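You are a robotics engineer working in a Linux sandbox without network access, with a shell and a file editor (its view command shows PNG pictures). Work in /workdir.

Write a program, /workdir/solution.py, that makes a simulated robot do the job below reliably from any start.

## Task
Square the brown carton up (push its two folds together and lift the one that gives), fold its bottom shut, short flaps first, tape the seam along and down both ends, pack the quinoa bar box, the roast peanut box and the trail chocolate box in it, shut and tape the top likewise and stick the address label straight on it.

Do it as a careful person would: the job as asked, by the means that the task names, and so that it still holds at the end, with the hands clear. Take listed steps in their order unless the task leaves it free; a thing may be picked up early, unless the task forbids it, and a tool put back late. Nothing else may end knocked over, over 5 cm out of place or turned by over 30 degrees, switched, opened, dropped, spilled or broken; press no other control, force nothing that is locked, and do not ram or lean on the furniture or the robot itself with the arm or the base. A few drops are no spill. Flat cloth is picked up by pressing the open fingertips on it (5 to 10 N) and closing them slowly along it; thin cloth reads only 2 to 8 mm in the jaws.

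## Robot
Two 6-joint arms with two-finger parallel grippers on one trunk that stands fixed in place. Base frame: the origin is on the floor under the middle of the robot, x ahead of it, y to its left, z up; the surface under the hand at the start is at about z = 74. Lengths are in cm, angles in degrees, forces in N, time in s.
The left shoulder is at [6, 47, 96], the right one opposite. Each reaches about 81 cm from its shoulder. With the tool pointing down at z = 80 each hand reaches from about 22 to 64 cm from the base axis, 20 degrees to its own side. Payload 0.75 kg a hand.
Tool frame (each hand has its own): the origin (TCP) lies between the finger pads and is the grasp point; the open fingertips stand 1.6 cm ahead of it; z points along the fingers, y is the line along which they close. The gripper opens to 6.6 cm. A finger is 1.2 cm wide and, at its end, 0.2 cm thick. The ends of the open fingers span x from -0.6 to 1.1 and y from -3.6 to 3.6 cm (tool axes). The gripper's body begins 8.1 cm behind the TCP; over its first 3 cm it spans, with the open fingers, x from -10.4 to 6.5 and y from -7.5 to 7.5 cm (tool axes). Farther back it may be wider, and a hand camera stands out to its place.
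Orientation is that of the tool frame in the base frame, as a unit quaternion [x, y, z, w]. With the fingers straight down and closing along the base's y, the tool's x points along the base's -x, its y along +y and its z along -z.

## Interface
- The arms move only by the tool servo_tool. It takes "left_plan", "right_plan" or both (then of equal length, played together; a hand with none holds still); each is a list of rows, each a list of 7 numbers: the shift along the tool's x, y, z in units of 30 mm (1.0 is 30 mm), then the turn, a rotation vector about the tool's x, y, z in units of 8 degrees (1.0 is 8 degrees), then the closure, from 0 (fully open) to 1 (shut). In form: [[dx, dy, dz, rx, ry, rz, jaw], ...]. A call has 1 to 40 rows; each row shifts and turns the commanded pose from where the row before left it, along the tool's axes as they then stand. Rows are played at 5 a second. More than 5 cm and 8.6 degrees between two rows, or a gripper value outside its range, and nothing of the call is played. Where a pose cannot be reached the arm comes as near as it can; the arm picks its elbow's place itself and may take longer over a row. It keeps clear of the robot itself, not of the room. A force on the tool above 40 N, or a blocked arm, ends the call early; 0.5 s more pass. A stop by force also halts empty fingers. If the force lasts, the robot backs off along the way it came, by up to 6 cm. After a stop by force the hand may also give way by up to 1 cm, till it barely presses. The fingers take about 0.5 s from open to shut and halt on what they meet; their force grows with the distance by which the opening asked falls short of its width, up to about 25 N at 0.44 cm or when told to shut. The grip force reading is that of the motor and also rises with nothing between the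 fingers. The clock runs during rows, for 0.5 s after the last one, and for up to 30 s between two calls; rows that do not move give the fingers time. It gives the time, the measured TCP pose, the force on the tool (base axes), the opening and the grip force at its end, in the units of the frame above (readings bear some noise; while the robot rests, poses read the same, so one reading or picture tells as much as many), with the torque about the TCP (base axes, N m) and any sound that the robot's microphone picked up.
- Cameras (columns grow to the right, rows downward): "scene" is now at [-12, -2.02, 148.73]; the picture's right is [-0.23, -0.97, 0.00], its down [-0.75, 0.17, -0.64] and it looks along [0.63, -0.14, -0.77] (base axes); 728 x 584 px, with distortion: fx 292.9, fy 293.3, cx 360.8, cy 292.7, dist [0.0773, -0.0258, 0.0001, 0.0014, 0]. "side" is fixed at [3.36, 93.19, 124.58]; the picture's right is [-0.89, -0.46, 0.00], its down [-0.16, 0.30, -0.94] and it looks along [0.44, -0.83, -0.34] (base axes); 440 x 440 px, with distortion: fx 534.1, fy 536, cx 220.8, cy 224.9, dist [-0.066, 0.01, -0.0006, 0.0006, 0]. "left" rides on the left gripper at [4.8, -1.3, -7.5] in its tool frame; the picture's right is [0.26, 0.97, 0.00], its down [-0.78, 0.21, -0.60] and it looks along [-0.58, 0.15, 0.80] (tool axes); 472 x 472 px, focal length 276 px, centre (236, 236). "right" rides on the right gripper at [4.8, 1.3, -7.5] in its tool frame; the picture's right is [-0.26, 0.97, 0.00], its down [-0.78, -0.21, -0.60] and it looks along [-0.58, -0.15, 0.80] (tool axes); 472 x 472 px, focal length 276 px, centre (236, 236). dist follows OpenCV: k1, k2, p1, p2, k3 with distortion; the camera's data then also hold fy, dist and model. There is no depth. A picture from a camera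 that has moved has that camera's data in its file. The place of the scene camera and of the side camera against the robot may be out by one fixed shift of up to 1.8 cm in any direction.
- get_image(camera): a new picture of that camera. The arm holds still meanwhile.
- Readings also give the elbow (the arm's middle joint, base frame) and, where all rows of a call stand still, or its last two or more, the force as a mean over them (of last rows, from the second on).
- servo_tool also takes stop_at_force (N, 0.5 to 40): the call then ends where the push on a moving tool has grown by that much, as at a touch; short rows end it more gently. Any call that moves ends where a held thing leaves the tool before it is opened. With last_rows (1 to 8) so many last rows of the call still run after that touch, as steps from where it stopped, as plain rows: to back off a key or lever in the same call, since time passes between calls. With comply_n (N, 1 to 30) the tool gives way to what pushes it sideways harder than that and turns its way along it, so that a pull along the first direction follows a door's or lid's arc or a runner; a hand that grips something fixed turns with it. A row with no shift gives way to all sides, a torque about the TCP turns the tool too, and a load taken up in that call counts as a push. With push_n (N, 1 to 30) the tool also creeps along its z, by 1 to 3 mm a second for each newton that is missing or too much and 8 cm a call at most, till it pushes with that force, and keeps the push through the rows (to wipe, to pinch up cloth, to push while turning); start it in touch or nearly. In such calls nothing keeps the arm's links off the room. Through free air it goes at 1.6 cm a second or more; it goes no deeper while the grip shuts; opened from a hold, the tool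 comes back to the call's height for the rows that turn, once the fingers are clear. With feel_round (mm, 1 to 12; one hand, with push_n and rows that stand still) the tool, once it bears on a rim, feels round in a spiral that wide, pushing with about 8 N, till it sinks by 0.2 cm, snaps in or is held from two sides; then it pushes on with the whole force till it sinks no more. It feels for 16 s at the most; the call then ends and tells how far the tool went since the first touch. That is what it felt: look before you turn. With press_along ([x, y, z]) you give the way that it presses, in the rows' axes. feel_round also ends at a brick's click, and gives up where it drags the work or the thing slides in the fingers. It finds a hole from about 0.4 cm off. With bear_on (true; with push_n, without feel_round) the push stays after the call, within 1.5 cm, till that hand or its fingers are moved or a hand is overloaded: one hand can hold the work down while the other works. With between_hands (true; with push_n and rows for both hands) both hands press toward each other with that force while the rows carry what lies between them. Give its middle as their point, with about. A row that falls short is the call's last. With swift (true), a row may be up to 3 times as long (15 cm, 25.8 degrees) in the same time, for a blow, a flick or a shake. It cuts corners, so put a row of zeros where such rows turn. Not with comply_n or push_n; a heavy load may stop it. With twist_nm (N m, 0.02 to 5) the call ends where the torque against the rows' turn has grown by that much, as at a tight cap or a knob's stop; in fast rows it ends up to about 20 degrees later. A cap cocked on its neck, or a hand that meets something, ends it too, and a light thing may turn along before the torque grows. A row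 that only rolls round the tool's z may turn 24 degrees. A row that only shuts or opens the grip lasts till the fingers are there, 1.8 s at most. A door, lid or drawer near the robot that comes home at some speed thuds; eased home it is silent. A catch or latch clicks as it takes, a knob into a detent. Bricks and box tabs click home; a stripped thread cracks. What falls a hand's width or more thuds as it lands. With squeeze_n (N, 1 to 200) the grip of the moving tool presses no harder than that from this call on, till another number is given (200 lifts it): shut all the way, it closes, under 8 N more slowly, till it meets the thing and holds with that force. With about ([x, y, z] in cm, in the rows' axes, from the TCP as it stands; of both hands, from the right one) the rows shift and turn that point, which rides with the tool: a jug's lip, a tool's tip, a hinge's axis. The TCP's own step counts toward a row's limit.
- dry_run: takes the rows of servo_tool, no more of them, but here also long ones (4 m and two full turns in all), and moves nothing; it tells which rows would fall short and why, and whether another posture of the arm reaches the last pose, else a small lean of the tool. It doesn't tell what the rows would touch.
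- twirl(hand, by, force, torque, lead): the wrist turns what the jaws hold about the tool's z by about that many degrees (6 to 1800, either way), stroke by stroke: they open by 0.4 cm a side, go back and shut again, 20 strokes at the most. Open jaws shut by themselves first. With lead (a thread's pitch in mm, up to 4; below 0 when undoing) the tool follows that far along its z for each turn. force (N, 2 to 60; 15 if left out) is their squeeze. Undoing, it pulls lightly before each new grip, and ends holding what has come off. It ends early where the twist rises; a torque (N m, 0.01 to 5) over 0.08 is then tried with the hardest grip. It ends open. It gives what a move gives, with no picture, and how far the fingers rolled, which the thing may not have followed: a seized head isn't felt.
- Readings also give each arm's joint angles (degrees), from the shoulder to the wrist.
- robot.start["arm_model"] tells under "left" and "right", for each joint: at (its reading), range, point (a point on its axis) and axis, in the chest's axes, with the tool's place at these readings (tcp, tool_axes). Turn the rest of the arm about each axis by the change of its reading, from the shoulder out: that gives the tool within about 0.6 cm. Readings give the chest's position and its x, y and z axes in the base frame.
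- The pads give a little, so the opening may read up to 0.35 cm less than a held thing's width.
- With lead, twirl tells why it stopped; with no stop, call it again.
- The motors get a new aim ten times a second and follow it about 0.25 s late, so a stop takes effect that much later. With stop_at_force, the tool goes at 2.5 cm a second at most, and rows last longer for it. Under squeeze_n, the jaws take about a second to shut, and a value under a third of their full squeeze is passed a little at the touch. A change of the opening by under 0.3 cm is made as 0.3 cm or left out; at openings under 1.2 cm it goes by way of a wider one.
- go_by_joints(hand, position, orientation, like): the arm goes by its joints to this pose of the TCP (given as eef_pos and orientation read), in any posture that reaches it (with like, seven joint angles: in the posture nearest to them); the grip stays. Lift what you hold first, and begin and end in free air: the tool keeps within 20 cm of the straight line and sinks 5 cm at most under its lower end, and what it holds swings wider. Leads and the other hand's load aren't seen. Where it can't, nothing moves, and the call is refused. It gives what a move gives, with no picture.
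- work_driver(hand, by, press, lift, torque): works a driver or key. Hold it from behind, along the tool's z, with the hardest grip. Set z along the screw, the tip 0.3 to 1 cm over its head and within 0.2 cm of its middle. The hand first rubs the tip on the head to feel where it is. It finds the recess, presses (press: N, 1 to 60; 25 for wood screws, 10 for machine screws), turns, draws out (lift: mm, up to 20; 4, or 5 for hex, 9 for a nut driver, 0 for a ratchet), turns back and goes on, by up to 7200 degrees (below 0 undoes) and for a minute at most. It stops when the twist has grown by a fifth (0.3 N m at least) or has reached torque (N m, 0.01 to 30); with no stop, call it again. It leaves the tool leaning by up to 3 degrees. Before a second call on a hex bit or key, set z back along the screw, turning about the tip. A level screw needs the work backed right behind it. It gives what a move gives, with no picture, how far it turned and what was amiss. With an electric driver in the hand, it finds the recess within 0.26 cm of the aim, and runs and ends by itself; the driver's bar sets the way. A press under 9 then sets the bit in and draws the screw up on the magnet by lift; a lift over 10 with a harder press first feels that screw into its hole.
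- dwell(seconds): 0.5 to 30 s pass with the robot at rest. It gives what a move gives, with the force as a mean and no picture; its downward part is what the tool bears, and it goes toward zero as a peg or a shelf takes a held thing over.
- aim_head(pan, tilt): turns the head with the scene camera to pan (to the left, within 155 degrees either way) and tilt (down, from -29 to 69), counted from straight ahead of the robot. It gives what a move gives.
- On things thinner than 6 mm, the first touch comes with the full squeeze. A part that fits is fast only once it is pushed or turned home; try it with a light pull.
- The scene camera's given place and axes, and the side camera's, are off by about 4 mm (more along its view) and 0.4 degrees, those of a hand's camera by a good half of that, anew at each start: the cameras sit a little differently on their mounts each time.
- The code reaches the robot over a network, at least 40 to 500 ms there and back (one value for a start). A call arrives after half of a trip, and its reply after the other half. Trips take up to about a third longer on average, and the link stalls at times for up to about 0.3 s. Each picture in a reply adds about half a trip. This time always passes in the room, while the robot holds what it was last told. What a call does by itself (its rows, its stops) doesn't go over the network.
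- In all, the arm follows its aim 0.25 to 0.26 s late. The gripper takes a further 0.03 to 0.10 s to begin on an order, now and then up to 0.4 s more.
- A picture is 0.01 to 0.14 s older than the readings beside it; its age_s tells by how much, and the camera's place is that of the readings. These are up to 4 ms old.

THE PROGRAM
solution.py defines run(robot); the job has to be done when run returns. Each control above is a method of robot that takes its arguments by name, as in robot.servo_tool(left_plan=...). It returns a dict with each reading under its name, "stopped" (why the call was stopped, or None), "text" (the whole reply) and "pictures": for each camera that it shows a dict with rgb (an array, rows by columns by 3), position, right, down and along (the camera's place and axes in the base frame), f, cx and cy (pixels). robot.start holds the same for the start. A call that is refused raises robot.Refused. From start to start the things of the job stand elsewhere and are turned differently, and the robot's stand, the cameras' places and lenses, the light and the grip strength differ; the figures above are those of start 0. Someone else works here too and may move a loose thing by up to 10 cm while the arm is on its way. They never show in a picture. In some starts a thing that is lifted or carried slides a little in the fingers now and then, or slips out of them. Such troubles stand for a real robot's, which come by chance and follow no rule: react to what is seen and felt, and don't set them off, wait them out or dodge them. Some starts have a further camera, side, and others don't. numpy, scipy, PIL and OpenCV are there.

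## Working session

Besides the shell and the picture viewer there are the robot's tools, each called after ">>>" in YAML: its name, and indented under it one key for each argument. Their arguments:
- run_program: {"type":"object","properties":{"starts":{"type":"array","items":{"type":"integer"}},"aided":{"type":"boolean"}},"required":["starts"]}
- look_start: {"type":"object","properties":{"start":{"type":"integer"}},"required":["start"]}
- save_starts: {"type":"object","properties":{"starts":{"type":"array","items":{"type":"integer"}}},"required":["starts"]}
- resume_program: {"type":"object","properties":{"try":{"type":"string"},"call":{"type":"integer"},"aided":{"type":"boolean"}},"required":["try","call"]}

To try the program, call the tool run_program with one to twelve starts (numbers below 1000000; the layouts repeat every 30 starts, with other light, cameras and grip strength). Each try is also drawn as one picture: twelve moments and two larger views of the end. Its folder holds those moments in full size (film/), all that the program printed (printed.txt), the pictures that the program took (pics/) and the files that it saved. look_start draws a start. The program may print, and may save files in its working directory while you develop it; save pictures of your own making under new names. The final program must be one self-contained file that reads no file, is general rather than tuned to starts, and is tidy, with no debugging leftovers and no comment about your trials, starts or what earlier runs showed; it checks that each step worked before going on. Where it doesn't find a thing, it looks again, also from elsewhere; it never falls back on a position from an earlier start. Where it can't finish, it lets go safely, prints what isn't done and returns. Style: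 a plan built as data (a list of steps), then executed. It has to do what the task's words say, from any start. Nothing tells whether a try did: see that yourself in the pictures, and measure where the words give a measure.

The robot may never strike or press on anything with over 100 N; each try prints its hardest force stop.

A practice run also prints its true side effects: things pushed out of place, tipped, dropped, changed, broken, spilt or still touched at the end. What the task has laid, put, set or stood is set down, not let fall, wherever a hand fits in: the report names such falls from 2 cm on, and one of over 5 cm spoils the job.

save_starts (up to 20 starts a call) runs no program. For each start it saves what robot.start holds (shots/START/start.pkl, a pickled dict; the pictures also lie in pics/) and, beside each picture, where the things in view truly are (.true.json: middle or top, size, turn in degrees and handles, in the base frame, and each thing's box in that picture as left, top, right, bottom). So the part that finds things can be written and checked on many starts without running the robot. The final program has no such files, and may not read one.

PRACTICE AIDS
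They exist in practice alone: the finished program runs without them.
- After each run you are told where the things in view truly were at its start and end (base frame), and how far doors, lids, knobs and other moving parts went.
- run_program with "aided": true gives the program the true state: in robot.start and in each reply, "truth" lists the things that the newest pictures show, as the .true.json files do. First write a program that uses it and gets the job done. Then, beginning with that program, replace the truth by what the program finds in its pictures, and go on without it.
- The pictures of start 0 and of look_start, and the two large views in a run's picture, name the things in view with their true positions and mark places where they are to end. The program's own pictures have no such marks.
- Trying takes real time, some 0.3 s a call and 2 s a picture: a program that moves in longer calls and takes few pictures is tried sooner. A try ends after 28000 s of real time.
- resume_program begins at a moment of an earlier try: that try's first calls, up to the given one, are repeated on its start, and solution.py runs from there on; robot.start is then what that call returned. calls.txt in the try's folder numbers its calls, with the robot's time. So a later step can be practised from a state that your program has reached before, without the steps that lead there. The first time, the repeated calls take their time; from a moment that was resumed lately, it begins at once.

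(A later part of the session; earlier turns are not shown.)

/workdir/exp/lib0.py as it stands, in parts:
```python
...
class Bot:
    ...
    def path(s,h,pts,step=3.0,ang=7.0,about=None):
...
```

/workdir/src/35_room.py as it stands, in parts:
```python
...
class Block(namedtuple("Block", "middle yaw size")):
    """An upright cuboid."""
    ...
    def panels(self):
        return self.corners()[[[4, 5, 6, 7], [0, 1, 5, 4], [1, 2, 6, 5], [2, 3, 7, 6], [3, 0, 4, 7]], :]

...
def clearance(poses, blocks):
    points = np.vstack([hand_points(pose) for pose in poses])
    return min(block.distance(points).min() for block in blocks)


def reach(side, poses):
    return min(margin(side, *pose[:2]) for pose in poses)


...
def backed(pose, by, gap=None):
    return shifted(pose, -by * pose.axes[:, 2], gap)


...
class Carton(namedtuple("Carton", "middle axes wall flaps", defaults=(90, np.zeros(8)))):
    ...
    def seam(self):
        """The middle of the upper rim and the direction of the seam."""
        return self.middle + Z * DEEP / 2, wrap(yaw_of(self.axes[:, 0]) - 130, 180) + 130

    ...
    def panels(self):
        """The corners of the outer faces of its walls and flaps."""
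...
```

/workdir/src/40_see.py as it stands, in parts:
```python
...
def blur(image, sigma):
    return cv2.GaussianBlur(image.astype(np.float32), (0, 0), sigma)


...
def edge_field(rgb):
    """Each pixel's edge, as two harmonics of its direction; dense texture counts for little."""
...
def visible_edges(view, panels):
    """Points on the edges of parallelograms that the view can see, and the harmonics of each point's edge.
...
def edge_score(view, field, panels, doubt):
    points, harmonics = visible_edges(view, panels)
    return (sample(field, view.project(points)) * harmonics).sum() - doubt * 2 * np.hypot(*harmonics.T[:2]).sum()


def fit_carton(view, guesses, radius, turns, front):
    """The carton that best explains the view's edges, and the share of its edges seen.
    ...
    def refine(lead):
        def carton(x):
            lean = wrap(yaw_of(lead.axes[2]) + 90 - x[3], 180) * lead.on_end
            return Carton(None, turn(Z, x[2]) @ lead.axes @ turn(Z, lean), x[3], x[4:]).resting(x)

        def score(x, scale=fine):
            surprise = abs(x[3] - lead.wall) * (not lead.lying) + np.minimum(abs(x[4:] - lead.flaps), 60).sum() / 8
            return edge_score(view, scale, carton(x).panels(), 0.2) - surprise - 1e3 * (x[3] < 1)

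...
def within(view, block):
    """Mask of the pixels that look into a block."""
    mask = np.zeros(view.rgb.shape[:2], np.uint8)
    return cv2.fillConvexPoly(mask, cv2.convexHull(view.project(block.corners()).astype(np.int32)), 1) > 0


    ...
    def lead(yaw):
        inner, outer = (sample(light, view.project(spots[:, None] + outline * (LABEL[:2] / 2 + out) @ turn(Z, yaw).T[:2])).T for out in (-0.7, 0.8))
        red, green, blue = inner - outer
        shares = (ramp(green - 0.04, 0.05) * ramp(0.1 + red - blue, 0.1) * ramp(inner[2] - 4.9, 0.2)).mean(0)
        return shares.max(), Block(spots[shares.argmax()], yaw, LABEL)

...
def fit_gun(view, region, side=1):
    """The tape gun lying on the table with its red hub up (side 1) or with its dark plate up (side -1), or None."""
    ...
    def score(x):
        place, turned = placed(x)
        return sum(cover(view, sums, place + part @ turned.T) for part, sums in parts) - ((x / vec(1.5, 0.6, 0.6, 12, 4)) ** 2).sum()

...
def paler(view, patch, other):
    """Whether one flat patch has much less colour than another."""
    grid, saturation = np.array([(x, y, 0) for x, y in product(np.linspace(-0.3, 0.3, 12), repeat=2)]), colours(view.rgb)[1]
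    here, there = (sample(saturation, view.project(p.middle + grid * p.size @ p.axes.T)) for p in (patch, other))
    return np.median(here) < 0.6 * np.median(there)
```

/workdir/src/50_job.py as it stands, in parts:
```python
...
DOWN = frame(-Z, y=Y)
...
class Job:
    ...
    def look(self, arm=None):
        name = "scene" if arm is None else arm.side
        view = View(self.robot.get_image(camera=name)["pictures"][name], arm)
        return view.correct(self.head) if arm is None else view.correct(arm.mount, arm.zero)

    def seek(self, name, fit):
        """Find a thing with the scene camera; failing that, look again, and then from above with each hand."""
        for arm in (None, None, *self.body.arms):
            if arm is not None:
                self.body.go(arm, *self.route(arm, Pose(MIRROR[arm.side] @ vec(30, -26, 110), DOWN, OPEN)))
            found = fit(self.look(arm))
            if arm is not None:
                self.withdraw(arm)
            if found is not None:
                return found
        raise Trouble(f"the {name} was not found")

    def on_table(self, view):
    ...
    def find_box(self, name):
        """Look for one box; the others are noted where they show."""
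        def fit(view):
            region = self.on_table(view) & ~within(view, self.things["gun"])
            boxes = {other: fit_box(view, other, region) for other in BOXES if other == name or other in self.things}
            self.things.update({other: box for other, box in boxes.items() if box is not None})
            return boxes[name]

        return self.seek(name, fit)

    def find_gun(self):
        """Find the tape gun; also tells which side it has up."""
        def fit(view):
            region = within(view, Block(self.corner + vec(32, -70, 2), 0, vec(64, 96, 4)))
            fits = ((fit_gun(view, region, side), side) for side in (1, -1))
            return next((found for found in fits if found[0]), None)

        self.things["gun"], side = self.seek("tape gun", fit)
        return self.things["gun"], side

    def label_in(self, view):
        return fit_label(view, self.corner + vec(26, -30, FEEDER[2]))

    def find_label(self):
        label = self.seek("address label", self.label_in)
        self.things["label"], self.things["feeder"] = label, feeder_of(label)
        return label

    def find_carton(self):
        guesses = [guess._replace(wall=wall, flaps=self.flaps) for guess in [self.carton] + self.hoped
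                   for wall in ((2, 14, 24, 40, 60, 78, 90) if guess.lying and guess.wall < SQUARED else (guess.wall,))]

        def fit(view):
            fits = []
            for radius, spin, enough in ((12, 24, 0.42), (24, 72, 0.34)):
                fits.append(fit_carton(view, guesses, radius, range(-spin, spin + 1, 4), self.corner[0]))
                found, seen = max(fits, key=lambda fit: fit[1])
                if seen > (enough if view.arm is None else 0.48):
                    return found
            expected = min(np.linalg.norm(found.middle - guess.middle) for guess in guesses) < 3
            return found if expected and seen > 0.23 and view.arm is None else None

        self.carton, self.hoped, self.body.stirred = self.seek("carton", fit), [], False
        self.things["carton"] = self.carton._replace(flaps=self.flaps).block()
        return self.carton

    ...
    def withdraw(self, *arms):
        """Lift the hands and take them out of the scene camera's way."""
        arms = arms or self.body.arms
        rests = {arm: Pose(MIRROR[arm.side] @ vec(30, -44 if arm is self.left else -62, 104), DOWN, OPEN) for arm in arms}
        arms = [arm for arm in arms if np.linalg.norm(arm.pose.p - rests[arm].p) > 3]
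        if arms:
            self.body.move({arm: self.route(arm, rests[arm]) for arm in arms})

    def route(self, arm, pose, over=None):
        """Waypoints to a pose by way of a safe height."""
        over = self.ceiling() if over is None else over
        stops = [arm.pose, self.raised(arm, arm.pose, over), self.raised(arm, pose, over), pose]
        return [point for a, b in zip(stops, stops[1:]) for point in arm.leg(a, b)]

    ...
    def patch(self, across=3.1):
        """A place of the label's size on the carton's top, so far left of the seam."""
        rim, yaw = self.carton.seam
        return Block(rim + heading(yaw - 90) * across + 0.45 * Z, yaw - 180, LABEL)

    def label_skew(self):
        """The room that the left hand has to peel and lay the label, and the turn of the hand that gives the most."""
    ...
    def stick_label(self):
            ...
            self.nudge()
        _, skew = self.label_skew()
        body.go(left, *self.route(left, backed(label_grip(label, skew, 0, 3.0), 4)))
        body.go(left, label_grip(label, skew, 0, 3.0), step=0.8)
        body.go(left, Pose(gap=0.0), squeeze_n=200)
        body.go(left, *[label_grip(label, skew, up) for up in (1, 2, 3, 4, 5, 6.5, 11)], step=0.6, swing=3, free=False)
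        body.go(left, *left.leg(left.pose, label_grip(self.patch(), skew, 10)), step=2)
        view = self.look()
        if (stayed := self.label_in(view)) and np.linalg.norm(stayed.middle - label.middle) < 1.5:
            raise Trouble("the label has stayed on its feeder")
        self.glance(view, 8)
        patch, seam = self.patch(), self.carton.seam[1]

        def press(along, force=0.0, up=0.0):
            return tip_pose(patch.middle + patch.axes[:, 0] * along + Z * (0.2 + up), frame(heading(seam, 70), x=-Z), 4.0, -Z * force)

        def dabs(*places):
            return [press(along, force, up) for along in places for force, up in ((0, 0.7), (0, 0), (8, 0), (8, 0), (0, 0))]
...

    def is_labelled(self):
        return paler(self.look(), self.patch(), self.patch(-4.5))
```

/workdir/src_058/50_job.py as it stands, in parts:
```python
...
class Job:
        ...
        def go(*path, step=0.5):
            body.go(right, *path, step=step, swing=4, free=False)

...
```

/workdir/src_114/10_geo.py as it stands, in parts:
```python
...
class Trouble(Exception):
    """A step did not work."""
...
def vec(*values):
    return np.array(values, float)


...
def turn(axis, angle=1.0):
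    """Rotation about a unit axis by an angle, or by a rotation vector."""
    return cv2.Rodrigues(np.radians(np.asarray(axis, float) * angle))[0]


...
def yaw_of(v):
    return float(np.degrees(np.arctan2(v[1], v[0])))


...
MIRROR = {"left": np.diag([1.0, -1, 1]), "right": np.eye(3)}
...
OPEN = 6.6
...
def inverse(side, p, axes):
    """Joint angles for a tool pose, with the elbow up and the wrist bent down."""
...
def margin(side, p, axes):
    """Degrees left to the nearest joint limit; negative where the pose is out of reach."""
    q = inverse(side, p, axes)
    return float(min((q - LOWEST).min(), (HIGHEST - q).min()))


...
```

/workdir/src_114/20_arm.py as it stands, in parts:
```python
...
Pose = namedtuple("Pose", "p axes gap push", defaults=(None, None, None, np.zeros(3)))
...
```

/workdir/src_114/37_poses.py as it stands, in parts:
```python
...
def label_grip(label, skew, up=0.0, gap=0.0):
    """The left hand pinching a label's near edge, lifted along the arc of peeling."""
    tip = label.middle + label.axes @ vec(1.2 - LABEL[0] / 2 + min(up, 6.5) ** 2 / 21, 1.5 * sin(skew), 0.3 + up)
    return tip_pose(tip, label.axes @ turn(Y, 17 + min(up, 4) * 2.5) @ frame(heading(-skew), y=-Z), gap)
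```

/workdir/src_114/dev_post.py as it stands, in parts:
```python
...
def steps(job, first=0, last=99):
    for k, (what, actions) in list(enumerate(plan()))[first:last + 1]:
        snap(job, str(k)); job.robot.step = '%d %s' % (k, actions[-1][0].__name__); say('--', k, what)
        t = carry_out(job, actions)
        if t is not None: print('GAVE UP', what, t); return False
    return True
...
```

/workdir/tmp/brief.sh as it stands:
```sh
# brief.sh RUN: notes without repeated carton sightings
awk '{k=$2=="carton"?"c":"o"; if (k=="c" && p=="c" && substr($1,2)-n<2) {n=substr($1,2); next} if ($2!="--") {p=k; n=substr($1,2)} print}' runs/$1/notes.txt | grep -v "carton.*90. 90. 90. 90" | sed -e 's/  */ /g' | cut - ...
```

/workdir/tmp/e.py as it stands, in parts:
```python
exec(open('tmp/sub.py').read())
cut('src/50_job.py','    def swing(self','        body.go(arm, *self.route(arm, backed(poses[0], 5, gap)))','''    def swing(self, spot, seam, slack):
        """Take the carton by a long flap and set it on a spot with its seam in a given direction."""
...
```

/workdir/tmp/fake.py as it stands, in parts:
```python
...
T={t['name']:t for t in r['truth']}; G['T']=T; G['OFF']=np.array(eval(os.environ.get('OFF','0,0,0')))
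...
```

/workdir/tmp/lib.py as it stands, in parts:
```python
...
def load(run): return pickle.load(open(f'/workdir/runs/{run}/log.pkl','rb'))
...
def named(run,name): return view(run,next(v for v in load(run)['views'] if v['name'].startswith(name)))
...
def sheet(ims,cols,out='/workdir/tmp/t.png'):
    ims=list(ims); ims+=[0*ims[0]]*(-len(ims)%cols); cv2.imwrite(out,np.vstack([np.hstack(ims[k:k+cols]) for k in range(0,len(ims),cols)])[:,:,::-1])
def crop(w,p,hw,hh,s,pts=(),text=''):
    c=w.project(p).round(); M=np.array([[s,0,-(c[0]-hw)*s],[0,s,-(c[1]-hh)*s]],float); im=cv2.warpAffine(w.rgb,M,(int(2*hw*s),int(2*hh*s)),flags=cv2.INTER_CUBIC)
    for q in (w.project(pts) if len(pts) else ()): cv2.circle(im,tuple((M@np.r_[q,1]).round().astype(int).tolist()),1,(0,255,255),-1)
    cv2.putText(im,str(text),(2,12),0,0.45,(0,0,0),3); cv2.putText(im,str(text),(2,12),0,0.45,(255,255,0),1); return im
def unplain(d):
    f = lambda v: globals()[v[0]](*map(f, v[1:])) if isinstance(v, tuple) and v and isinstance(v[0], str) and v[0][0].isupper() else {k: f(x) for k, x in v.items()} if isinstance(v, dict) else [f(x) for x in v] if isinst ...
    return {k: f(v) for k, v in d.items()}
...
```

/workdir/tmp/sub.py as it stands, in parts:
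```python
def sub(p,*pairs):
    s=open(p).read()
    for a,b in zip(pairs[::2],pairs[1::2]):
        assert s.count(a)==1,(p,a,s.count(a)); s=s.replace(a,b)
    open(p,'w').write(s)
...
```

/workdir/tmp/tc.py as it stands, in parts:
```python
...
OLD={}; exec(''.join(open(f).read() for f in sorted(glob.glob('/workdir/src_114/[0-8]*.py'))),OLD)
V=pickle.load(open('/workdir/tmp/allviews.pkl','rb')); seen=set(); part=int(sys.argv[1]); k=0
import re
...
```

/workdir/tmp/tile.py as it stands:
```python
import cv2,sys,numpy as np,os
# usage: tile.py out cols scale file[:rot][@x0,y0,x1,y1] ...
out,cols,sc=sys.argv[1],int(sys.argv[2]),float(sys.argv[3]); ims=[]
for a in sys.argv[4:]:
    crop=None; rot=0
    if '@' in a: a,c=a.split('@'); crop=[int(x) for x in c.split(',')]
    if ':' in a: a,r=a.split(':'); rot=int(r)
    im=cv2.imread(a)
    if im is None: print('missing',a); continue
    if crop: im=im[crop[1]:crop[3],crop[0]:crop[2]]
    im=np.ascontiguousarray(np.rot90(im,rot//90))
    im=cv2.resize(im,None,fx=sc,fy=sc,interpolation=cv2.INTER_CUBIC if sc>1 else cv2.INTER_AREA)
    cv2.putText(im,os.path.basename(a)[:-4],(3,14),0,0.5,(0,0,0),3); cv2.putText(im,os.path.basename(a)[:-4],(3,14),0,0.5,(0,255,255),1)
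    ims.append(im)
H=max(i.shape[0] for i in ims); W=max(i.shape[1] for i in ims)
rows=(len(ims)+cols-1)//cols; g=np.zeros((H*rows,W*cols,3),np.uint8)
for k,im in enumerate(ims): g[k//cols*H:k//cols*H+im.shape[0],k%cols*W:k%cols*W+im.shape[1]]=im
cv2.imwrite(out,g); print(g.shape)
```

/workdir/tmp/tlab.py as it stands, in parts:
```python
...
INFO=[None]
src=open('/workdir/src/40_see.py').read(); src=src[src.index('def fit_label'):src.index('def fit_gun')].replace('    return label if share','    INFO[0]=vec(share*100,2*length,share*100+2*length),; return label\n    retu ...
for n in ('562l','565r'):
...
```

```bash
cd /workdir && sh tmp/brief.sh 114_start373 260 | sed -n '/-- 6 /,/-- 10 /p'; grep -h TROUBLE runs/114_start320/notes.txt | cut -c1-420; sh tmp/brief.sh 114_start320 200 | sed -n '/-- 26 /,$p'
```

```text
#134 -- 6 stand it bottom up
#144 carton [40. -1. 86.5] yaw 174 wall 90 q 0.50 [ 3. 6. -4. 3.] T [40.3, 7.1, 86.6] 174.0 90
#144 -- 7 splay the bottom's long flaps
#149 hold L lag[0.8 0.5 0. ] F[ 4. -8. 1.] R lag[ 0.5 -0.6 -0. ] F[3. 7. 0.] T [39.6, 7.3, 87.0] 174.0 91 bb=-21 fb=-22 rw=91 lw=91
#155 carton [39.7 -0.6 86.5] yaw 173 wall 89 q 0.52 [ -8. -11. -4. 4.] T [40.0, 7.4, 86.6] 173.0 90 fb=-10
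#155 -- 8 fold the bottom's right short flap
#163 carton [44.2 -8.2 86.5] yaw 90 wall 89 q 0.68 [-12. -10. 8. -1.] T [51.6, -7.5, 86.6] 91.0 90
#175 hold L lag[-0.1 -0.2 0.5] F[ 3. -2. -1.] R lag[-0.3 0.3 -0.2] F[-0. -2. 5.] T [51.7, -7.3, 86.6] 91.0 90 lb=88 fb=-10 lw=87 bb=-9 rw=87
#179 carton [44.4 -7.9 86.5] yaw 90 wall 87 q 0.73 [-11. -10. 10. 54.] T [51.7, -7.4, 86.6] 91.0 90
#179 -- 9 fold the bottom's left short flap
#193 hold L lag[-0.8 -0.3 -0.8] F[ 1. 5. 21.] R lag[0.2 0.3 0.3] F[-2. -6. 0.] T [50.8, -7.7, 86.6] 96.0 90 lb=66 rb=81 lw=86 fb=-11 rw=86 bb=-13
#196 TROUBLE the move was stopped: stopped in row 3 (left hand): the force on the tool passed its limit at 41 N (the readings are from after the stop); the commanded pose is now the measured one [('steps', 't = carry_out(job, actions)'), ('carry_out', 'job.ret
#203 carton [43.4 -3.3 86.5] yaw 98 wall 87 q 0.73 [-13. -10. 73. 54.] T [50.7, -1.9, 86.6] 99.0 90 rw=87 rb=69
#211 carton [44.8 -8.2 86.5] yaw 92 wall 87 q 0.79 [-12. -10. 8. 54.] T [52.2, -7.6, 86.6] 93.0 90
#224 hold L lag[-0.1 -0.1 -0. ] F[0. 0. 3.] R lag[0. 0.1 0.2] F[-2. -1. -1.] T [52.0, -5.9, 86.6] 93.0 90 lb=52 rb=91 lw=87 fb=-10 bb=-10 rw=87
#228 carton [44.6 -6.4 86.5] yaw 92 wall 88 q 0.72 [-12. -10. 8. 53.] T [52.0, -5.8, 86.6] 93.0 90
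#228 TROUBLE a flap has sprung back [('steps', 't = carry_out(job, actions)'), ('carry_out', 'action(job, *arguments)'), ('fold_short', 'self.check_flaps(True, (54 * (side == "left"), 54), 22)')] L lag[ 0.1 -0. -0.3] F[ 3. -1. 1.] R lag[0.3 0.1 0.4] F[-2. 2. -
#235 carton [44.6 -6.4 86.5] yaw 92 wall 88 q 0.74 [-12. -10. 8. 53.] T [52.0, -5.8, 86.6] 93.0 90
#243 carton [39.2 -2. 86.5] yaw 176 wall 87 q 0.52 [ -7. -10. 28. 56.] T [39.6, 6.0, 86.6] 177.0 90 fb=-10
#248 hold L lag[0.5 0.4 0.1] F[ 3. -5. 0.] R lag[ 0.1 -0.5 0.1] F[4. 6. 0.] T [38.9, 6.1, 86.7] 177.0 90 bb=-22 fb=-23 rb=69 lb=52 rw=89 lw=89
#254 carton [39.1 -2.2 86.5] yaw 176 wall 88 q 0.50 [ -9. -10. 28. 56.] T [39.3, 6.0, 86.6] 177.0 90 fb=-10
#262 carton [45.3 -8.8 86.5] yaw 90 wall 88 q 0.78 [-12. -11. 8. 54.] T [52.6, -8.3, 86.6] 92.0 90
#275 hold L lag[-0.1 -0.2 0.1] F[2. 0. 3.] R lag[-0.1 0.2 0.3] F[ 2. 2. -1.] T [52.3, -6.8, 86.6] 92.0 90 lb=54 rb=91 lw=88 fb=-10 bb=-10 rw=88
#279 carton [45. -7.2 86.5] yaw 91 wall 89 q 0.72 [-12. -11. 8. 52.] T [52.3, -6.8, 86.6] 92.0 90
#279 -- 10 press the bottom's short flaps down
#548 TROUBLE the left arm cannot reach that far [('carry_out', 'action(job, *arguments)'), ('stick_label', 'body.go(left, label_grip(label, skew, 0, 3.0), step=0.8)'), ('go', 'self.move({arm: path}, **options)')] L lag[0. 0. 0.] F[-6.  1.  2.] R lag[ 0.3 -0.1 -0.3] F[-1.  0. -2.]
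#541 -- 26 stick the address label on
#548 TROUBLE the left arm cannot reach that far [('carry_out', 'action(job, *arguments)'), ('stick_label', 'body.go(left, label_grip(label, skew, 0, 3.0), step=0.8)'), ('go', 'self.move({arm: path}, *
```

```bash
cd /workdir && cat > tmp/q.py <<'E'
from lib import *
ims=[]
for run,name in (('114_start373','228s'),('114_start373','179s'),('114_start373','295s')):
    w=named(run,name); W=unplain(w.meta['world']); c=W['carton']._replace(flaps=W['flaps'])
    f,q=fit_carton(w,[c],4,range(-8,9,4),W['corner'][0]); 
    field = edge_field(w.rgb); fine=1.4 * (blur(field, 0.8) - blur(field, 5))
    print(f.flaps,[(a,round(edge_score(w,fine,f._replace(flaps=np.r_[f.flaps[:2],a,f.flaps[3:]]).panels(),0.2))) for a in (-4,0,4,8,20,30,45,50,55,60,70,85,90)])
    ims.append(crop(w,c.middle+4*Z,50,60,4.8,visible_edges(w,f.panels())[0] if name!='179s' else ()))
sheet(ims,3)
E
python3 tmp/q.py; sed -n '/-- 26 /,$p' runs/114_start320/notes.txt | cut -c1-110; for r in runs/114_start* runs/106_start*; do awk '/-- (9|21) /{f=1} /-- (10|22) /{f=0} f&&/sprung/{n++} END{printf "%d ", n}' $r/notes.txt; done
```

```text
[-12.  -10.    8.5  53.    0.    0.    0.    0. ] [(-4, 654), (0, 651), (4, 659), (8, 673), (20, 642), (30, 627), (45, 623), (50, 623), (55, 621), (60, 625), (70, 662), (85, 643), (90, 640)]
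[-11.  -10.5  10.   54.    0.    0.    0.    0. ] [(-4, 656), (0, 663), (4, 667), (8, 668), (20, 625), (30, 617), (45, 597), (50, 599), (55, 604), (60, 604), (70, 596), (85, 601), (90, 621)]
[-12.  -10.    7.5  90.    0.    0.    0.    0. ] [(-4, 603), (0, 611), (4, 627), (8, 629), (20, 600), (30, 592), (45, 580), (50, 577), (55, 578), (60, 580), (70, 574), (85, 601), (90, 610)]
#541 -- 26 stick the address label on
#542 carton [ 41.8 -12.4  79.4] yaw -39 wall 90 q 0.55 [90. 90. 90. 90.] T [46.4, -7.1, 79.2] -41.0 90
#547 carton [ 39.2 -13.6  79.4] yaw -28 wall 90 q 0.50 [90. 90. 90. 90.] T [42.4, -7.3, 79.2] -30.0 90
#548 TROUBLE the left arm cannot reach that far [('carry_out', 'action(job, *arguments)'), ('stick_label', 'bo
#555 carton [ 39.2 -13.5  79.4] yaw -28 wall 90 q 0.50 [90. 90. 90. 90.] T [42.4, -7.3, 79.2] -30.0 90
#564 carton [ 39.2 -13.6  79.4] yaw -28 wall 90 q 0.40 [90. 90. 90. 90.] T [42.4, -7.3, 79.2] -30.0 90 ft=90 l
0 0 1 0 0 0 0 0 1 0 0 0 0 0 0 0 0 0 0 0 0 0 0 0 
```

View /workdir/tmp/t.png

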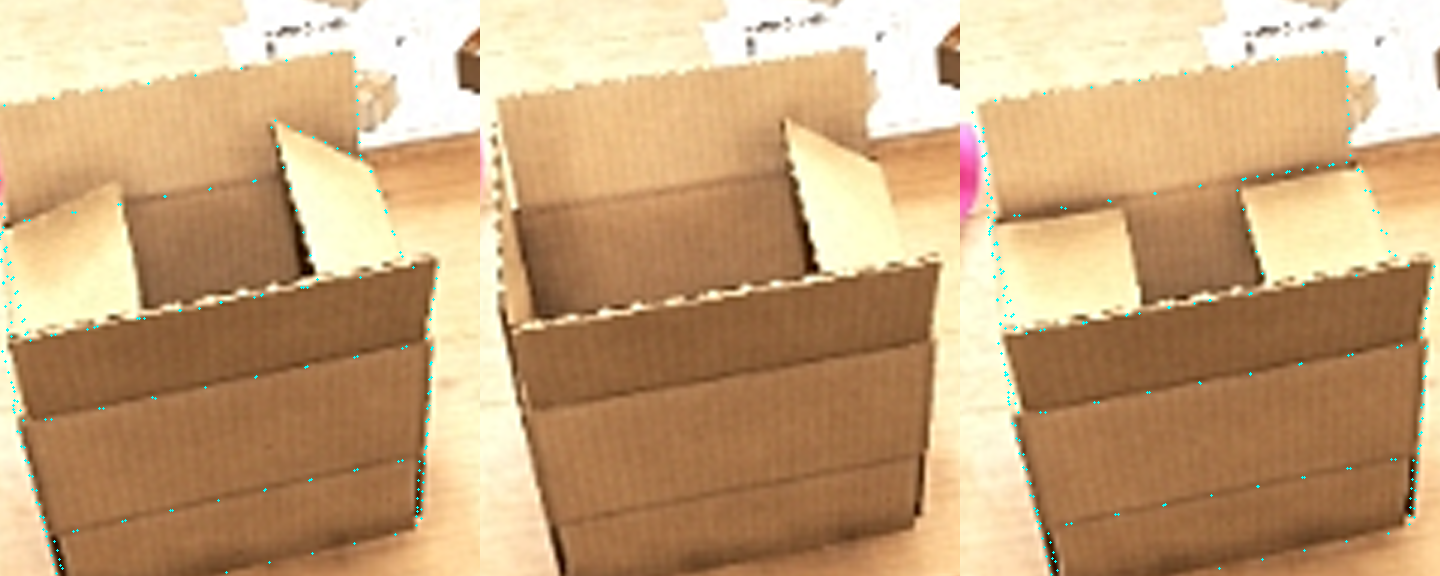

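```bash
cd /workdir && python3 - <<'E'
import sys; sys.path.insert(0,'tmp')
from sub import sub, cut
sub('src/40_see.py','np.minimum(abs(x[4:] - lead.flaps), 60).sum() / 8','np.interp(abs(x[4:] - lead.flaps), [0, 20, 45], [0, 2.5, 20]).sum()')
E
cat > tmp/q.py <<'E'
from lib import *
V=pickle.load(open('/workdir/tmp/allviews.pkl','rb')); seen=set()
def table(job):
    for skew in range(-20,75,6):
        grips = [label_grip(where, skew, up, 3.0) for where in (job.things["label"], job.patch()) for up in (0, 4, 11)]
        poses = grips + [backed(grip, 4) for grip in grips[::3]]
        print('  ',skew,np.array([reach('left',[p]) for p in poses]).round(),{k:round(clearance(poses[:3] + poses[6:7],[b]),1) for k,b in job.things.items() if k=='carton'},inverse('left',*poses[0][:2]).round())
for run,v in V[::-1]:
    if not v['step'].startswith('26') or int(run[:3])<97: continue
    job=Job.__new__(Job); job.__dict__.update(unplain(v['world']))
    k=(run,round(job.carton.seam[1]/8))
    if k in seen: continue
    seen.add(k); L=job.things['label']; r,s=job.label_skew()
    if r<1: print(run,v['name'],job.corner[:2],L.middle[:2],round(L.yaw),job.carton.middle[:2],round(job.carton.seam[1]),'room %.1f skew %d'%(r,s))
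    if run=='114_start320' and job.carton.seam[1]>148: table(job)
E
python3 tmp/q.py
```

```text
   -20 [-19. -13. -13.   8.  -9.  -3. -18.  11.] {'carton': np.float64(-0.6)} [  57.   86.   11.  -74.   88. -179.]
   -14 [ -9. -11. -13.  13.  -5.  -7.  -6.  17.] {'carton': np.float64(0.1)} [  57.   76.   33.  -76.   79. -168.]
   -8 [ -1.  -5. -10.  16.  -0. -10.   3.  21.] {'carton': np.float64(0.4)} [  57.   68.   50.  -81.   71. -159.]
   -2 [  5.   2.  -9.  19.   5. -11.   9.  24.] {'carton': np.float64(1.3)} [  56.   62.   61.  -86.   64. -151.]
   4 [ 9.  8. -4. 22. 12. -7. 13. 27.] {'carton': np.float64(2.6)} [  55.   58.   70.  -93.   58. -144.]
   10 [12. 15.  2. 23. 19. -3. 17. 29.] {'carton': np.float64(5.0)} [  54.   55.   78. -102.   53. -136.]
   16 [15. 23.  8. 22. 13.  5. 19. 23.] {'carton': np.float64(6.3)} [  52.   52.   84. -112.   49. -127.]
   22 [16. 25. 17.  8. 10.  2. 22.  8.] {'carton': np.float64(7.7)} [  50.   51.   89. -123.   46. -118.]
   28 [ 18.  21.  16.  -7. -10.  -9.  23.  -7.] {'carton': np.float64(9.2)} [  48.   49.   93. -136.   44. -108.]
   34 [16. 19. 11. -8.  5.  4. 16. -8.] {'carton': np.float64(10.8)} [  45.   48.   96. -149.   44.  -98.]
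   40 [ 2.  2.  8.  5. 19. 11.  3.  5.] {'carton': np.float64(12.3)} [  42.   48.   98. -163.   44.  -89.]
   46 [-10. -14. -10.  17.  25.  19. -10.  18.] {'carton': np.float64(13.3)} [  39.   48.   99. -175.   46.  -80.]
   52 [-7.  1.  9. 21. 28. 27. -7. 26.] {'carton': np.float64(14.4)} [ 36.  49.  99. 172.  48. -72.]
   58 [ 4. 13. 22. 19. 25. 32.  4. 24.] {'carton': np.float64(15.5)} [ 33.  50.  98. 161.  51. -66.]
   64 [14. 23. 30. 17. 22. 29. 15. 20.] {'carton': np.float64(16.7)} [ 30.  52.  96. 151.  54. -59.]
   70 [14. 20. 28. 14. 19. 25. 17. 17.] {'carton': np.float64(17.9)} [ 27.  53.  93. 141.  57. -54.]
114_start320 547s.png [32.8 36.2] [64.9  8.7] -78 [ 41.8 -12.4] 141 room -1.9 skew -20
114_start319 570s.png [27.8 20.2] [57.8 -8.9] 19 [ 35.  -15.3] 147 room 0.7 skew 58
114_start319 550s.png [27.8 20.2] [57.8 -8.9] 19 [ 37.2 -14.4] 137 room -0.9 skew 61
106_start79 581s.png [27.8 20.5] [57.8 -8.9] 19 [ 34.7 -15.9] 148 room 0.8 skew 58
106_start79 561s.png [27.8 20.5] [57.8 -8.9] 19 [ 37.4 -14.7] 136 room -0.8 skew 61
097_start49 563s.png [27.8 20.2] [57.7 -8.8] 19 [ 34.3 -16. ] 148 room 0.8 skew 58
097_start49 543s.png [27.8 20.2] [57.7 -8.8] 19 [ 37.1 -14.7] 137 room -0.6 skew 61
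```

```bash
cd /workdir && python3 - <<'E'
import sys; sys.path.insert(0,'tmp')
from sub import sub, cut
sub('src/50_job.py','''    def seek(self, name, fit):
        """Find a thing with the scene camera; failing that, look again, and then from above with each hand."""
        for arm in (None, None, *self.body.arms):
            if arm is not None:
                self.body.go(arm, *self.route(arm, Pose(MIRROR[arm.side] @ vec(30, -26, 110), DOWN, OPEN)))
            found = fit(self.look(arm))
            if arm is not None:
                self.withdraw(arm)
            if found is not None:
                return found
        raise Trouble(f"the {name} was not found")
''','''    def seek(self, name, fit, near):
        """Find a thing with the scene camera; failing that, look again, and then with each hand toward where it may be."""
        found = fit(self.look()) or fit(self.look())
        for arm in self.body.arms:
            post, outward = MIRROR[arm.side] @ vec(24, -28, 112), 14 if arm is self.left else -14
            for aside in (0, 25, -25):
                if found is None:
                    self.body.go(arm, *self.route(arm, Pose(post, turn(Z, yaw_of(near - post) - outward + aside) @ DOWN, OPEN)))
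                    found = fit(self.look(arm))
                    if found or aside < 0:
                        self.withdraw(arm)
        if found is None:
            raise Trouble(f"the {name} was not found")
        return found
''','''        return self.seek(name, fit)
''','''        return self.seek(name, fit, self.corner + vec(20, -22, 0))
''','''self.seek("tape gun", fit)''','''self.seek("tape gun", fit, self.corner + vec(30, -68, 0))''',
'''self.seek("address label", self.label_in)''','''self.seek("address label", self.label_in, self.corner + vec(26, -30, 0))''',
'''self.seek("carton", fit)''','''self.seek("carton", fit, guesses[-1].middle)''',
'''        if (stayed := self.label_in(view)) and np.linalg.norm(stayed.middle - label.middle) < 1.5:
''','''        if self.label_stays(view):
''','''    def is_labelled(self):
        return paler(self.look(), self.patch(), self.patch(-4.5))
''','''    def label_stays(self, view):
        label = self.label_in(view)
        return label is not None and np.linalg.norm(label.middle - self.things["label"].middle) < 1.5

    def is_labelled(self):
        view = self.look()
        return paler(view, self.patch(), self.patch(-4.5)) and not self.label_stays(view)
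''')
E
cat exp/one.py exp/diag.py; cat tmp/mk.py; cat tmp/fall.sh; cat > tmp/q.py <<'E'
from lib import *
for side in ('left','right'):
    post=MIRROR[side]@vec(24,-28,112); print([round(margin(side,post,turn(Z,a)@DOWN)) for a in range(-130,131,20)])
E
python3 tmp/q.py
```

```text
PICS = 1
def dev(job):
    steps(job, int(FROM), int(FROM))
PICS = 1
def dev(job):
    steps(job, int(FROM) if SNAP else 0)
# mk.py exp [run snapshot]: development build -> solution.py, then the kinematic check
import sys,pickle,glob,base64,zlib,subprocess
src=''.join(open(f).read() for f in sorted(glob.glob('src/[0-8]*.py')))+open('src/dev_pre.py').read()
if len(sys.argv)>3:
    S=pickle.load(open(f'runs/{sys.argv[2]}/log.pkl','rb'))['snaps'][sys.argv[3]]; print('resume',sys.argv[2],'call',S['n'])
    src+=f'SNAP=pickle.loads(zlib.decompress(base64.b64decode({base64.b64encode(zlib.compress(pickle.dumps(S)))!r})))\n'
    src+=f'FROM={sys.argv[-1]!r}\n'
else: src+='SNAP=None\n'
open('solution.py','w').write(src+open('src/dev_post.py').read()+open(f'exp/{sys.argv[1]}.py').read())
export OMP_NUM_THREADS=1; for s in ${@:-0 1 2 3 4 5 6 7 8 9 10 11}; do echo $s; done | xargs -P2 -I{} sh -c 'echo "{}: $(python3 tmp/fake.py {} 2>&1 | cut -c1-400 | tail -4)"'
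[20, 20, 20, 20, 20, 20, 20, 20, 20, 20, 20, 20, 11, -9]
[-9, 11, 20, 20, 20, 20, 20, 20, 20, 20, 20, 20, 20, 20]
```

```bash
cd /workdir && cat > exp/seek.py <<'E'
def dev(job):
    steps(job, 0, 1); seek = Job.seek; T = dict(job.things); C = job.carton
    def blind(s, name, fit, near):
        def f(view):
            if view.arm is None: return None
            r = fit(view); r = r[0] if name == 'tape gun' and r else r
            ref = C if name == 'carton' else T[{'tape gun': 'gun', 'address label': 'label'}.get(name, name)]
            print(name, job.robot.n, view.arm.side, None if r is None else r.middle - ref.middle)
        return seek(s, name, f, near)
    Job.seek = blind
    for f in (job.find_label, job.find_gun, job.find_carton, lambda: job.find_box('trail chocolate box')):
        with suppress(Trouble): f()
E
python3 tmp/mk.py diag && sh tmp/fall.sh 0 13; python3 tmp/mk.py seek
```

```text
13:   File "/workdir/tmp/fake.py", line 30, in <module>
    s=sys.argv[1]; r=pickle.load(open(f'/workdir/shots/{s}/start.pkl','rb')); r['text']=''; r['truth']=[t for f in glob.glob(f'/workdir/shots/{s}/pics/*.true.json') for t in json.load(open(f))['things']]
                                 ~~~~^^^^^^^^^^^^^^^^^^^^^^^^^^^^^^^^^^^^^^
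FileNotFoundError: [Errno 2] No such file or directory: '/workdir/shots/13/start.pkl'
0: GAVE UP stick the address label on the label is not on the carton
end at call 613 26 stick_label 
[27.  25.5 74. ] (array([ 36.5, -14.5,  79.4]), 138, (array([ 57. , -66. ,  76.9]), np.float64(0.0)), '  ') 'steps', ''), ('carry_out', ''), ('stick_label', '')] L lag[0. 0. 0.] F[1. 1. 1.] R lag[0. 0. 0.] F[ 0. -0.  0.]
```

>>> run_program:
  starts: [73,319]
  aided: true

```text
start 73: the program ran to its end; ended at 296 s after 103 calls; force stops 0; side effects: none; picture: runs/115_start73/film.png
truly, at the start (base frame, cm): quinoa bar box middle [42.0, -6.9, 75.9], turned -5.0 degrees; brown carton inside top [47.3, -31.1, 81.8], turned -115.0 degrees; roast peanut box middle [40.8, 2.9, 76.0], turned 5.0 degrees; trail chocolate box middle [52.7, -3.8, 75.5], turned -94.0 degrees; address label middle [60.9, -5.0, 81.5], turned -89.0 degrees; brown carton back bottom flap middle [36.9, -42.8, 75.1], turned to 0.0 degrees (shut 90.0, open 0.0); brown carton right bottom flap middle [35.8, -46.2, 74.4], turned to -0.0 degrees (shut 90.0, open 0.0); brown carton front bottom flap middle [43.3, -29.2, 74.2], turned to 0.0 degrees (shut 90.0, open 0.0); brown carton left bottom flap middle [45.2, -26.2, 74.8], turned to 0.0 degrees (shut 90.0, open 0.0); brown carton back wall middle [45.0, -46.6, 75.1], turned to 178.0 degrees (shut 90.0, open 0.0); brown carton left wall middle [52.8, -29.8, 74.8], turned to 2.0 degrees (shut 90.0, open 0.0); brown carton back top flap middle [53.0, -50.4, 75.1], turned to 0.0 degrees (shut 90.0, open 0.0); brown carton front top flap middle [59.4, -36.8, 74.2], turned to 0.0 degrees (shut 90.0, open 0.0); brown carton left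 top flap middle [60.5, -33.5, 74.8], turned to 0.0 degrees (shut 90.0, open 0.0)
truly, at the end (base frame, cm): quinoa bar box middle [42.0, -6.9, 75.9], turned -5.0 degrees; brown carton inside top [47.3, -31.1, 81.8], turned -115.0 degrees; roast peanut box middle [40.8, 2.9, 76.0], turned 5.0 degrees; trail chocolate box middle [52.7, -3.8, 75.5], turned -94.0 degrees; address label middle [60.9, -5.0, 81.5], turned -89.0 degrees; brown carton right bottom flap middle [35.8, -46.2, 74.4], turned to -0.0 degrees (shut 90.0, open 0.0); brown carton right wall middle [43.5, -49.8, 74.4], turned to 2.0 degrees (shut 90.0, open 0.0); brown carton back bottom flap middle [36.9, -42.8, 75.1], turned to 0.0 degrees (shut 90.0, open 0.0); brown carton back wall middle [45.0, -46.6, 75.1], turned to 178.0 degrees (shut 90.0, open 0.0); brown carton right top flap middle [51.2, -53.4, 74.4], turned to -0.0 degrees (shut 90.0, open 0.0); brown carton back top flap middle [53.0, -50.4, 75.1], turned to 0.0 degrees (shut 90.0, open 0.0)
truly, parts that move: brown carton back bottom flap turns from 90 (shut) to 0 (open) degrees: 0 at the start, 0 to 0 on the way, 0 at the end; brown carton right bottom flap turns from 90 (shut) to 0 (open) degrees: -0 at the start, -0 to -0 on the way, -0 at the end; brown carton front bottom flap turns from 90 (shut) to 0 (open) degrees: 0 at the start, 0 to 0 on the way, 0 at the end; brown carton left bottom flap turns from 90 (shut) to 0 (open) degrees: 0 at the start, 0 to 0 on the way, 0 at the end; brown carton back wall turns from 90 (shut) to 0 (open) degrees: 178 at the start, 178 to 178 on the way, 178 at the end; brown carton left wall turns from 90 (shut) to 0 (open) degrees: 2 at the start, 2 to 2 on the way, 2 at the end; brown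 carton back top flap turns from 90 (shut) to 0 (open) degrees: 0 at the start, 0 to 0 on the way, 0 at the end; brown carton front top flap turns from 90 (shut) to 0 (open) degrees: 0 at the start, 0 to 0 on the way, 0 at the end
address label 39 left [-0.1 -0.2  0. ]
address label 41 left [-0.2 -0.2  0. ]
address label 43 left None
address label 46 right [-0.   0.3  0. ]
address label 48 right None
address label 50 right [-0.   0.3  0. ]
#51 1 take_stock TROUBLE the address label was not found
tape gun 56 left None
tape gun 58 left [-0.5  0.5  0. ]
tape gun 60 left None
tape gun 63 right [ 0.1 -0.2  0. ]
tape gun 65 right None
tape gun 67 right [ 0.1 -0.3  0. ]
#68 1 take_stock TROUBLE the tape gun was not found
carton 73 left [-0.5  0.   0. ]
carton 75 left [-0.5 -0.1  0. ]
carton 77 left None
carton 80 right None
carton 82 right None
carton 84 right None
#85 1 take_stock TROUBLE the carton was not found
trail chocolate box 90 left [-0.2 -0.   0. ]
trail chocolate box 92 left [-0.1 -0.1  0. ]
trail chocolate box 94 left [-0.2  0.   0. ]
trail chocolate box 97 right [0.1 0.3 0. ]
trail chocolate box 99 right None
trail chocolate box 101 right [0.1 0.3 0. ]
#102 1 take_stock TROUBLE the trail chocolate box was not found
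end at call 103 1 take_stock

start 319: the program ran to its end; ended at 278 s after 103 calls; force stops 0; side effects: none; picture: runs/115_start319/film.png
truly, at the start (base frame, cm): brown carton middle [43.3, -31.0, 74.2], turned -91.0 degrees; quinoa bar box middle [35.0, -13.4, 75.9], turned 7.0 degrees; brown carton inside top [38.9, -30.9, 81.8], turned -91.0 degrees; roast peanut box middle [36.0, -2.2, 76.0], turned -18.0 degrees; trail chocolate box middle [46.5, -10.0, 75.5], turned -94.0 degrees; address label middle [57.6, -8.5, 81.5], turned -70.0 degrees; brown carton front bottom flap middle [34.4, -30.8, 74.2], turned to 0.0 degrees (shut 90.0, open 0.0); brown carton left bottom flap middle [34.9, -27.3, 74.8], turned to 0.0 degrees (shut 90.0, open 0.0); brown carton back bottom flap middle [34.1, -45.8, 75.1], turned to 0.0 degrees (shut 90.0, open 0.0); brown carton left wall middle [43.4, -27.5, 74.8], turned to 2.0 degrees (shut 90.0, open 0.0); brown carton right bottom flap middle [34.4, -49.3, 74.4], turned to -0.0 degrees (shut 90.0, open 0.0); brown carton back wall middle [43.0, -46.0, 75.1], turned to 178.0 degrees (shut 90.0, open 0.0); brown carton left top flap middle [51.9, -27.7, 74.8], turned to 0.0 degrees (shut 90.0, open 0.0); brown carton front top flap middle [52.2, -31.2, 74.2], turned to 0.0 degrees (shut 90.0, open 0.0); brown carton back top flap middle [51.9, -46.2, 75.1], turned to 0.0 degrees (shut 90.0, open 0.0); label feeder middle [60.1, -7.6, 77.7], turned -70.0 degrees
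truly, at the end (base frame, cm): brown carton middle [43.3, -31.0, 74.2], turned -91.0 degrees; quinoa bar box middle [35.0, -13.4, 75.9], turned 7.0 degrees; brown carton inside top [38.9, -30.9, 81.8], turned -91.0 degrees; roast peanut box middle [36.0, -2.2, 76.0], turned -18.0 degrees; trail chocolate box middle [46.5, -10.0, 75.5], turned -94.0 degrees; address label middle [57.6, -8.5, 81.5], turned -70.0 degrees; brown carton right bottom flap middle [34.4, -49.3, 74.4], turned to -0.0 degrees (shut 90.0, open 0.0); brown carton back bottom flap middle [34.1, -45.8, 75.1], turned to 0.0 degrees (shut 90.0, open 0.0); brown carton back wall middle [43.0, -46.0, 75.1], turned to 178.0 degrees (shut 90.0, open 0.0); brown carton back top flap middle [51.9, -46.2, 75.1], turned to 0.0 degrees (shut 90.0, open 0.0); red tape gun middle [56.4, -72.3, 76.9], turned 3.0 degrees; brown carton front bottom flap middle [34.4, -30.8, 74.2], turned to 0.0 degrees (shut 90.0, open 0.0)
truly, parts that move: brown carton front bottom flap turns from 90 (shut) to 0 (open) degrees: 0 at the start, 0 to 0 on the way, 0 at the end; brown carton left bottom flap turns from 90 (shut) to 0 (open) degrees: 0 at the start, 0 to 0 on the way, 0 at the end; brown carton back bottom flap turns from 90 (shut) to 0 (open) degrees: 0 at the start, 0 to 0 on the way, 0 at the end; brown carton left wall turns from 90 (shut) to 0 (open) degrees: 2 at the start, 2 to 2 on the way, 2 at the end; brown carton right bottom flap turns from 90 (shut) to 0 (open) degrees: -0 at the start, -0 to -0 on the way, -0 at the end; brown carton back wall turns from 90 (shut) to 0 (open) degrees: 178 at the start, 178 to 178 on the way, 178 at the end; brown carton left top flap turns from 90 (shut) to 0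 (open) degrees: 0 at the start, 0 to 0 on the way, 0 at the end; brown carton front top flap turns from 90 (shut) to 0 (open) degrees: 0 at the start, 0 to 0 on the way, 0 at the end
address label 39 left [-0.1  0.1  0. ]
address label 41 left [-0.1  0.1  0. ]
address label 43 left None
address label 46 right [-0.3 -0.1  0. ]
address label 48 right None
address label 50 right [-0.3 -0.1  0. ]
#51 1 take_stock TROUBLE the address label was not found
tape gun 56 left None
tape gun 58 left [-7.2 -7.3  0. ]
tape gun 60 left None
tape gun 63 right None
tape gun 65 right [-7.3 -1.6  0. ]
tape gun 67 right [0.1 0.1 0. ]
#68 1 take_stock TROUBLE the tape gun was not found
carton 73 left [-0.4  0.4  0. ]
carton 75 left [-0.1  0.3  0. ]
carton 77 left None
carton 80 right None
carton 82 right None
carton 84 right None
#85 1 take_stock TROUBLE the carton was not found
trail chocolate box 90 left [-0.1  0.3  0. ]
trail chocolate box 92 left [-0.1  0.2  0. ]
trail chocolate box 94 left [-0.1  0.2  0. ]
trail chocolate box 97 right [-0.1 -0.1  0. ]
trail chocolate box 99 right [-0.1 -0.   0. ]
trail chocolate box 101 right [-0.1 -0.1  0. ]
#102 1 take_stock TROUBLE the trail chocolate box was not found
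end at call 103 1 take_stock
```

```bash
cd /workdir && cat > tmp/q.py <<'E'
from lib import *
import lib
bf=best_fit; last=[None]
def bf2(score,*a):
    r=bf(score,*a); S=[c.cell_contents for c in score.__closure__][0]; last[0]=r[1] and S(r[1]); return r
lib.best_fit=bf2
for r in ('115_start73','115_start319'):
  for n in ('056l','058l','063r','065r','067r'):
    w=named(r,n); c=w.meta['world']['corner']; region = within(w, Block(c + vec(32, -70, 2), 0, vec(64, 96, 4))); o=''
    for side in (1,-1): f=fit_gun(w,region,side); o+=' | %s %s'%(last[0], f and (f.middle,round(f.yaw)))
    print(r,n,o)
E
python3 tmp/q.py; R=runs/115_start319; python3 tmp/tile.py tmp/a.png 4 0.75 $R/058l.png $R/063r.png $R/065r.png $R/067r.png
```

```text
115_start73 056l  | [35.9  5.2] None | [ 35.8 -11.3] None
115_start73 058l  | [38.4  6.2] (array([ 67. , -66.2,  76.9]), 0) | [35.4  3.9] None
115_start73 063r  | [ 2.9 10.5] (array([ 67.6, -66.9,  76.9]), -1) | [11.5 -0. ] None
115_start73 065r  | [1.9 4.4] None | [10.9  0. ] None
115_start73 067r  | [30.5  9.8] (array([ 67.5, -67. ,  76.9]), 1) | [ 20.4 -12.5] None
115_start319 056l  | [37.7  5.9] None | [ 37.5 -11.9] None
115_start319 058l  | [8.  1.6] None | [ 7.7 12.8] (array([ 48.9, -79.9,  76.9]), -94)
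115_start319 063r  | [ 0.1 12.5] None | [21.4  0. ] None
115_start319 065r  | [ 2.5 10. ] (array([ 48.8, -74.3,  76.9]), 113) | [18.6  0. ] None
115_start319 067r  | [32.7  9.6] (array([ 56.2, -72.5,  76.9]), 2) | [ 32.9 -24.8] None
(354, 1416, 3)
```

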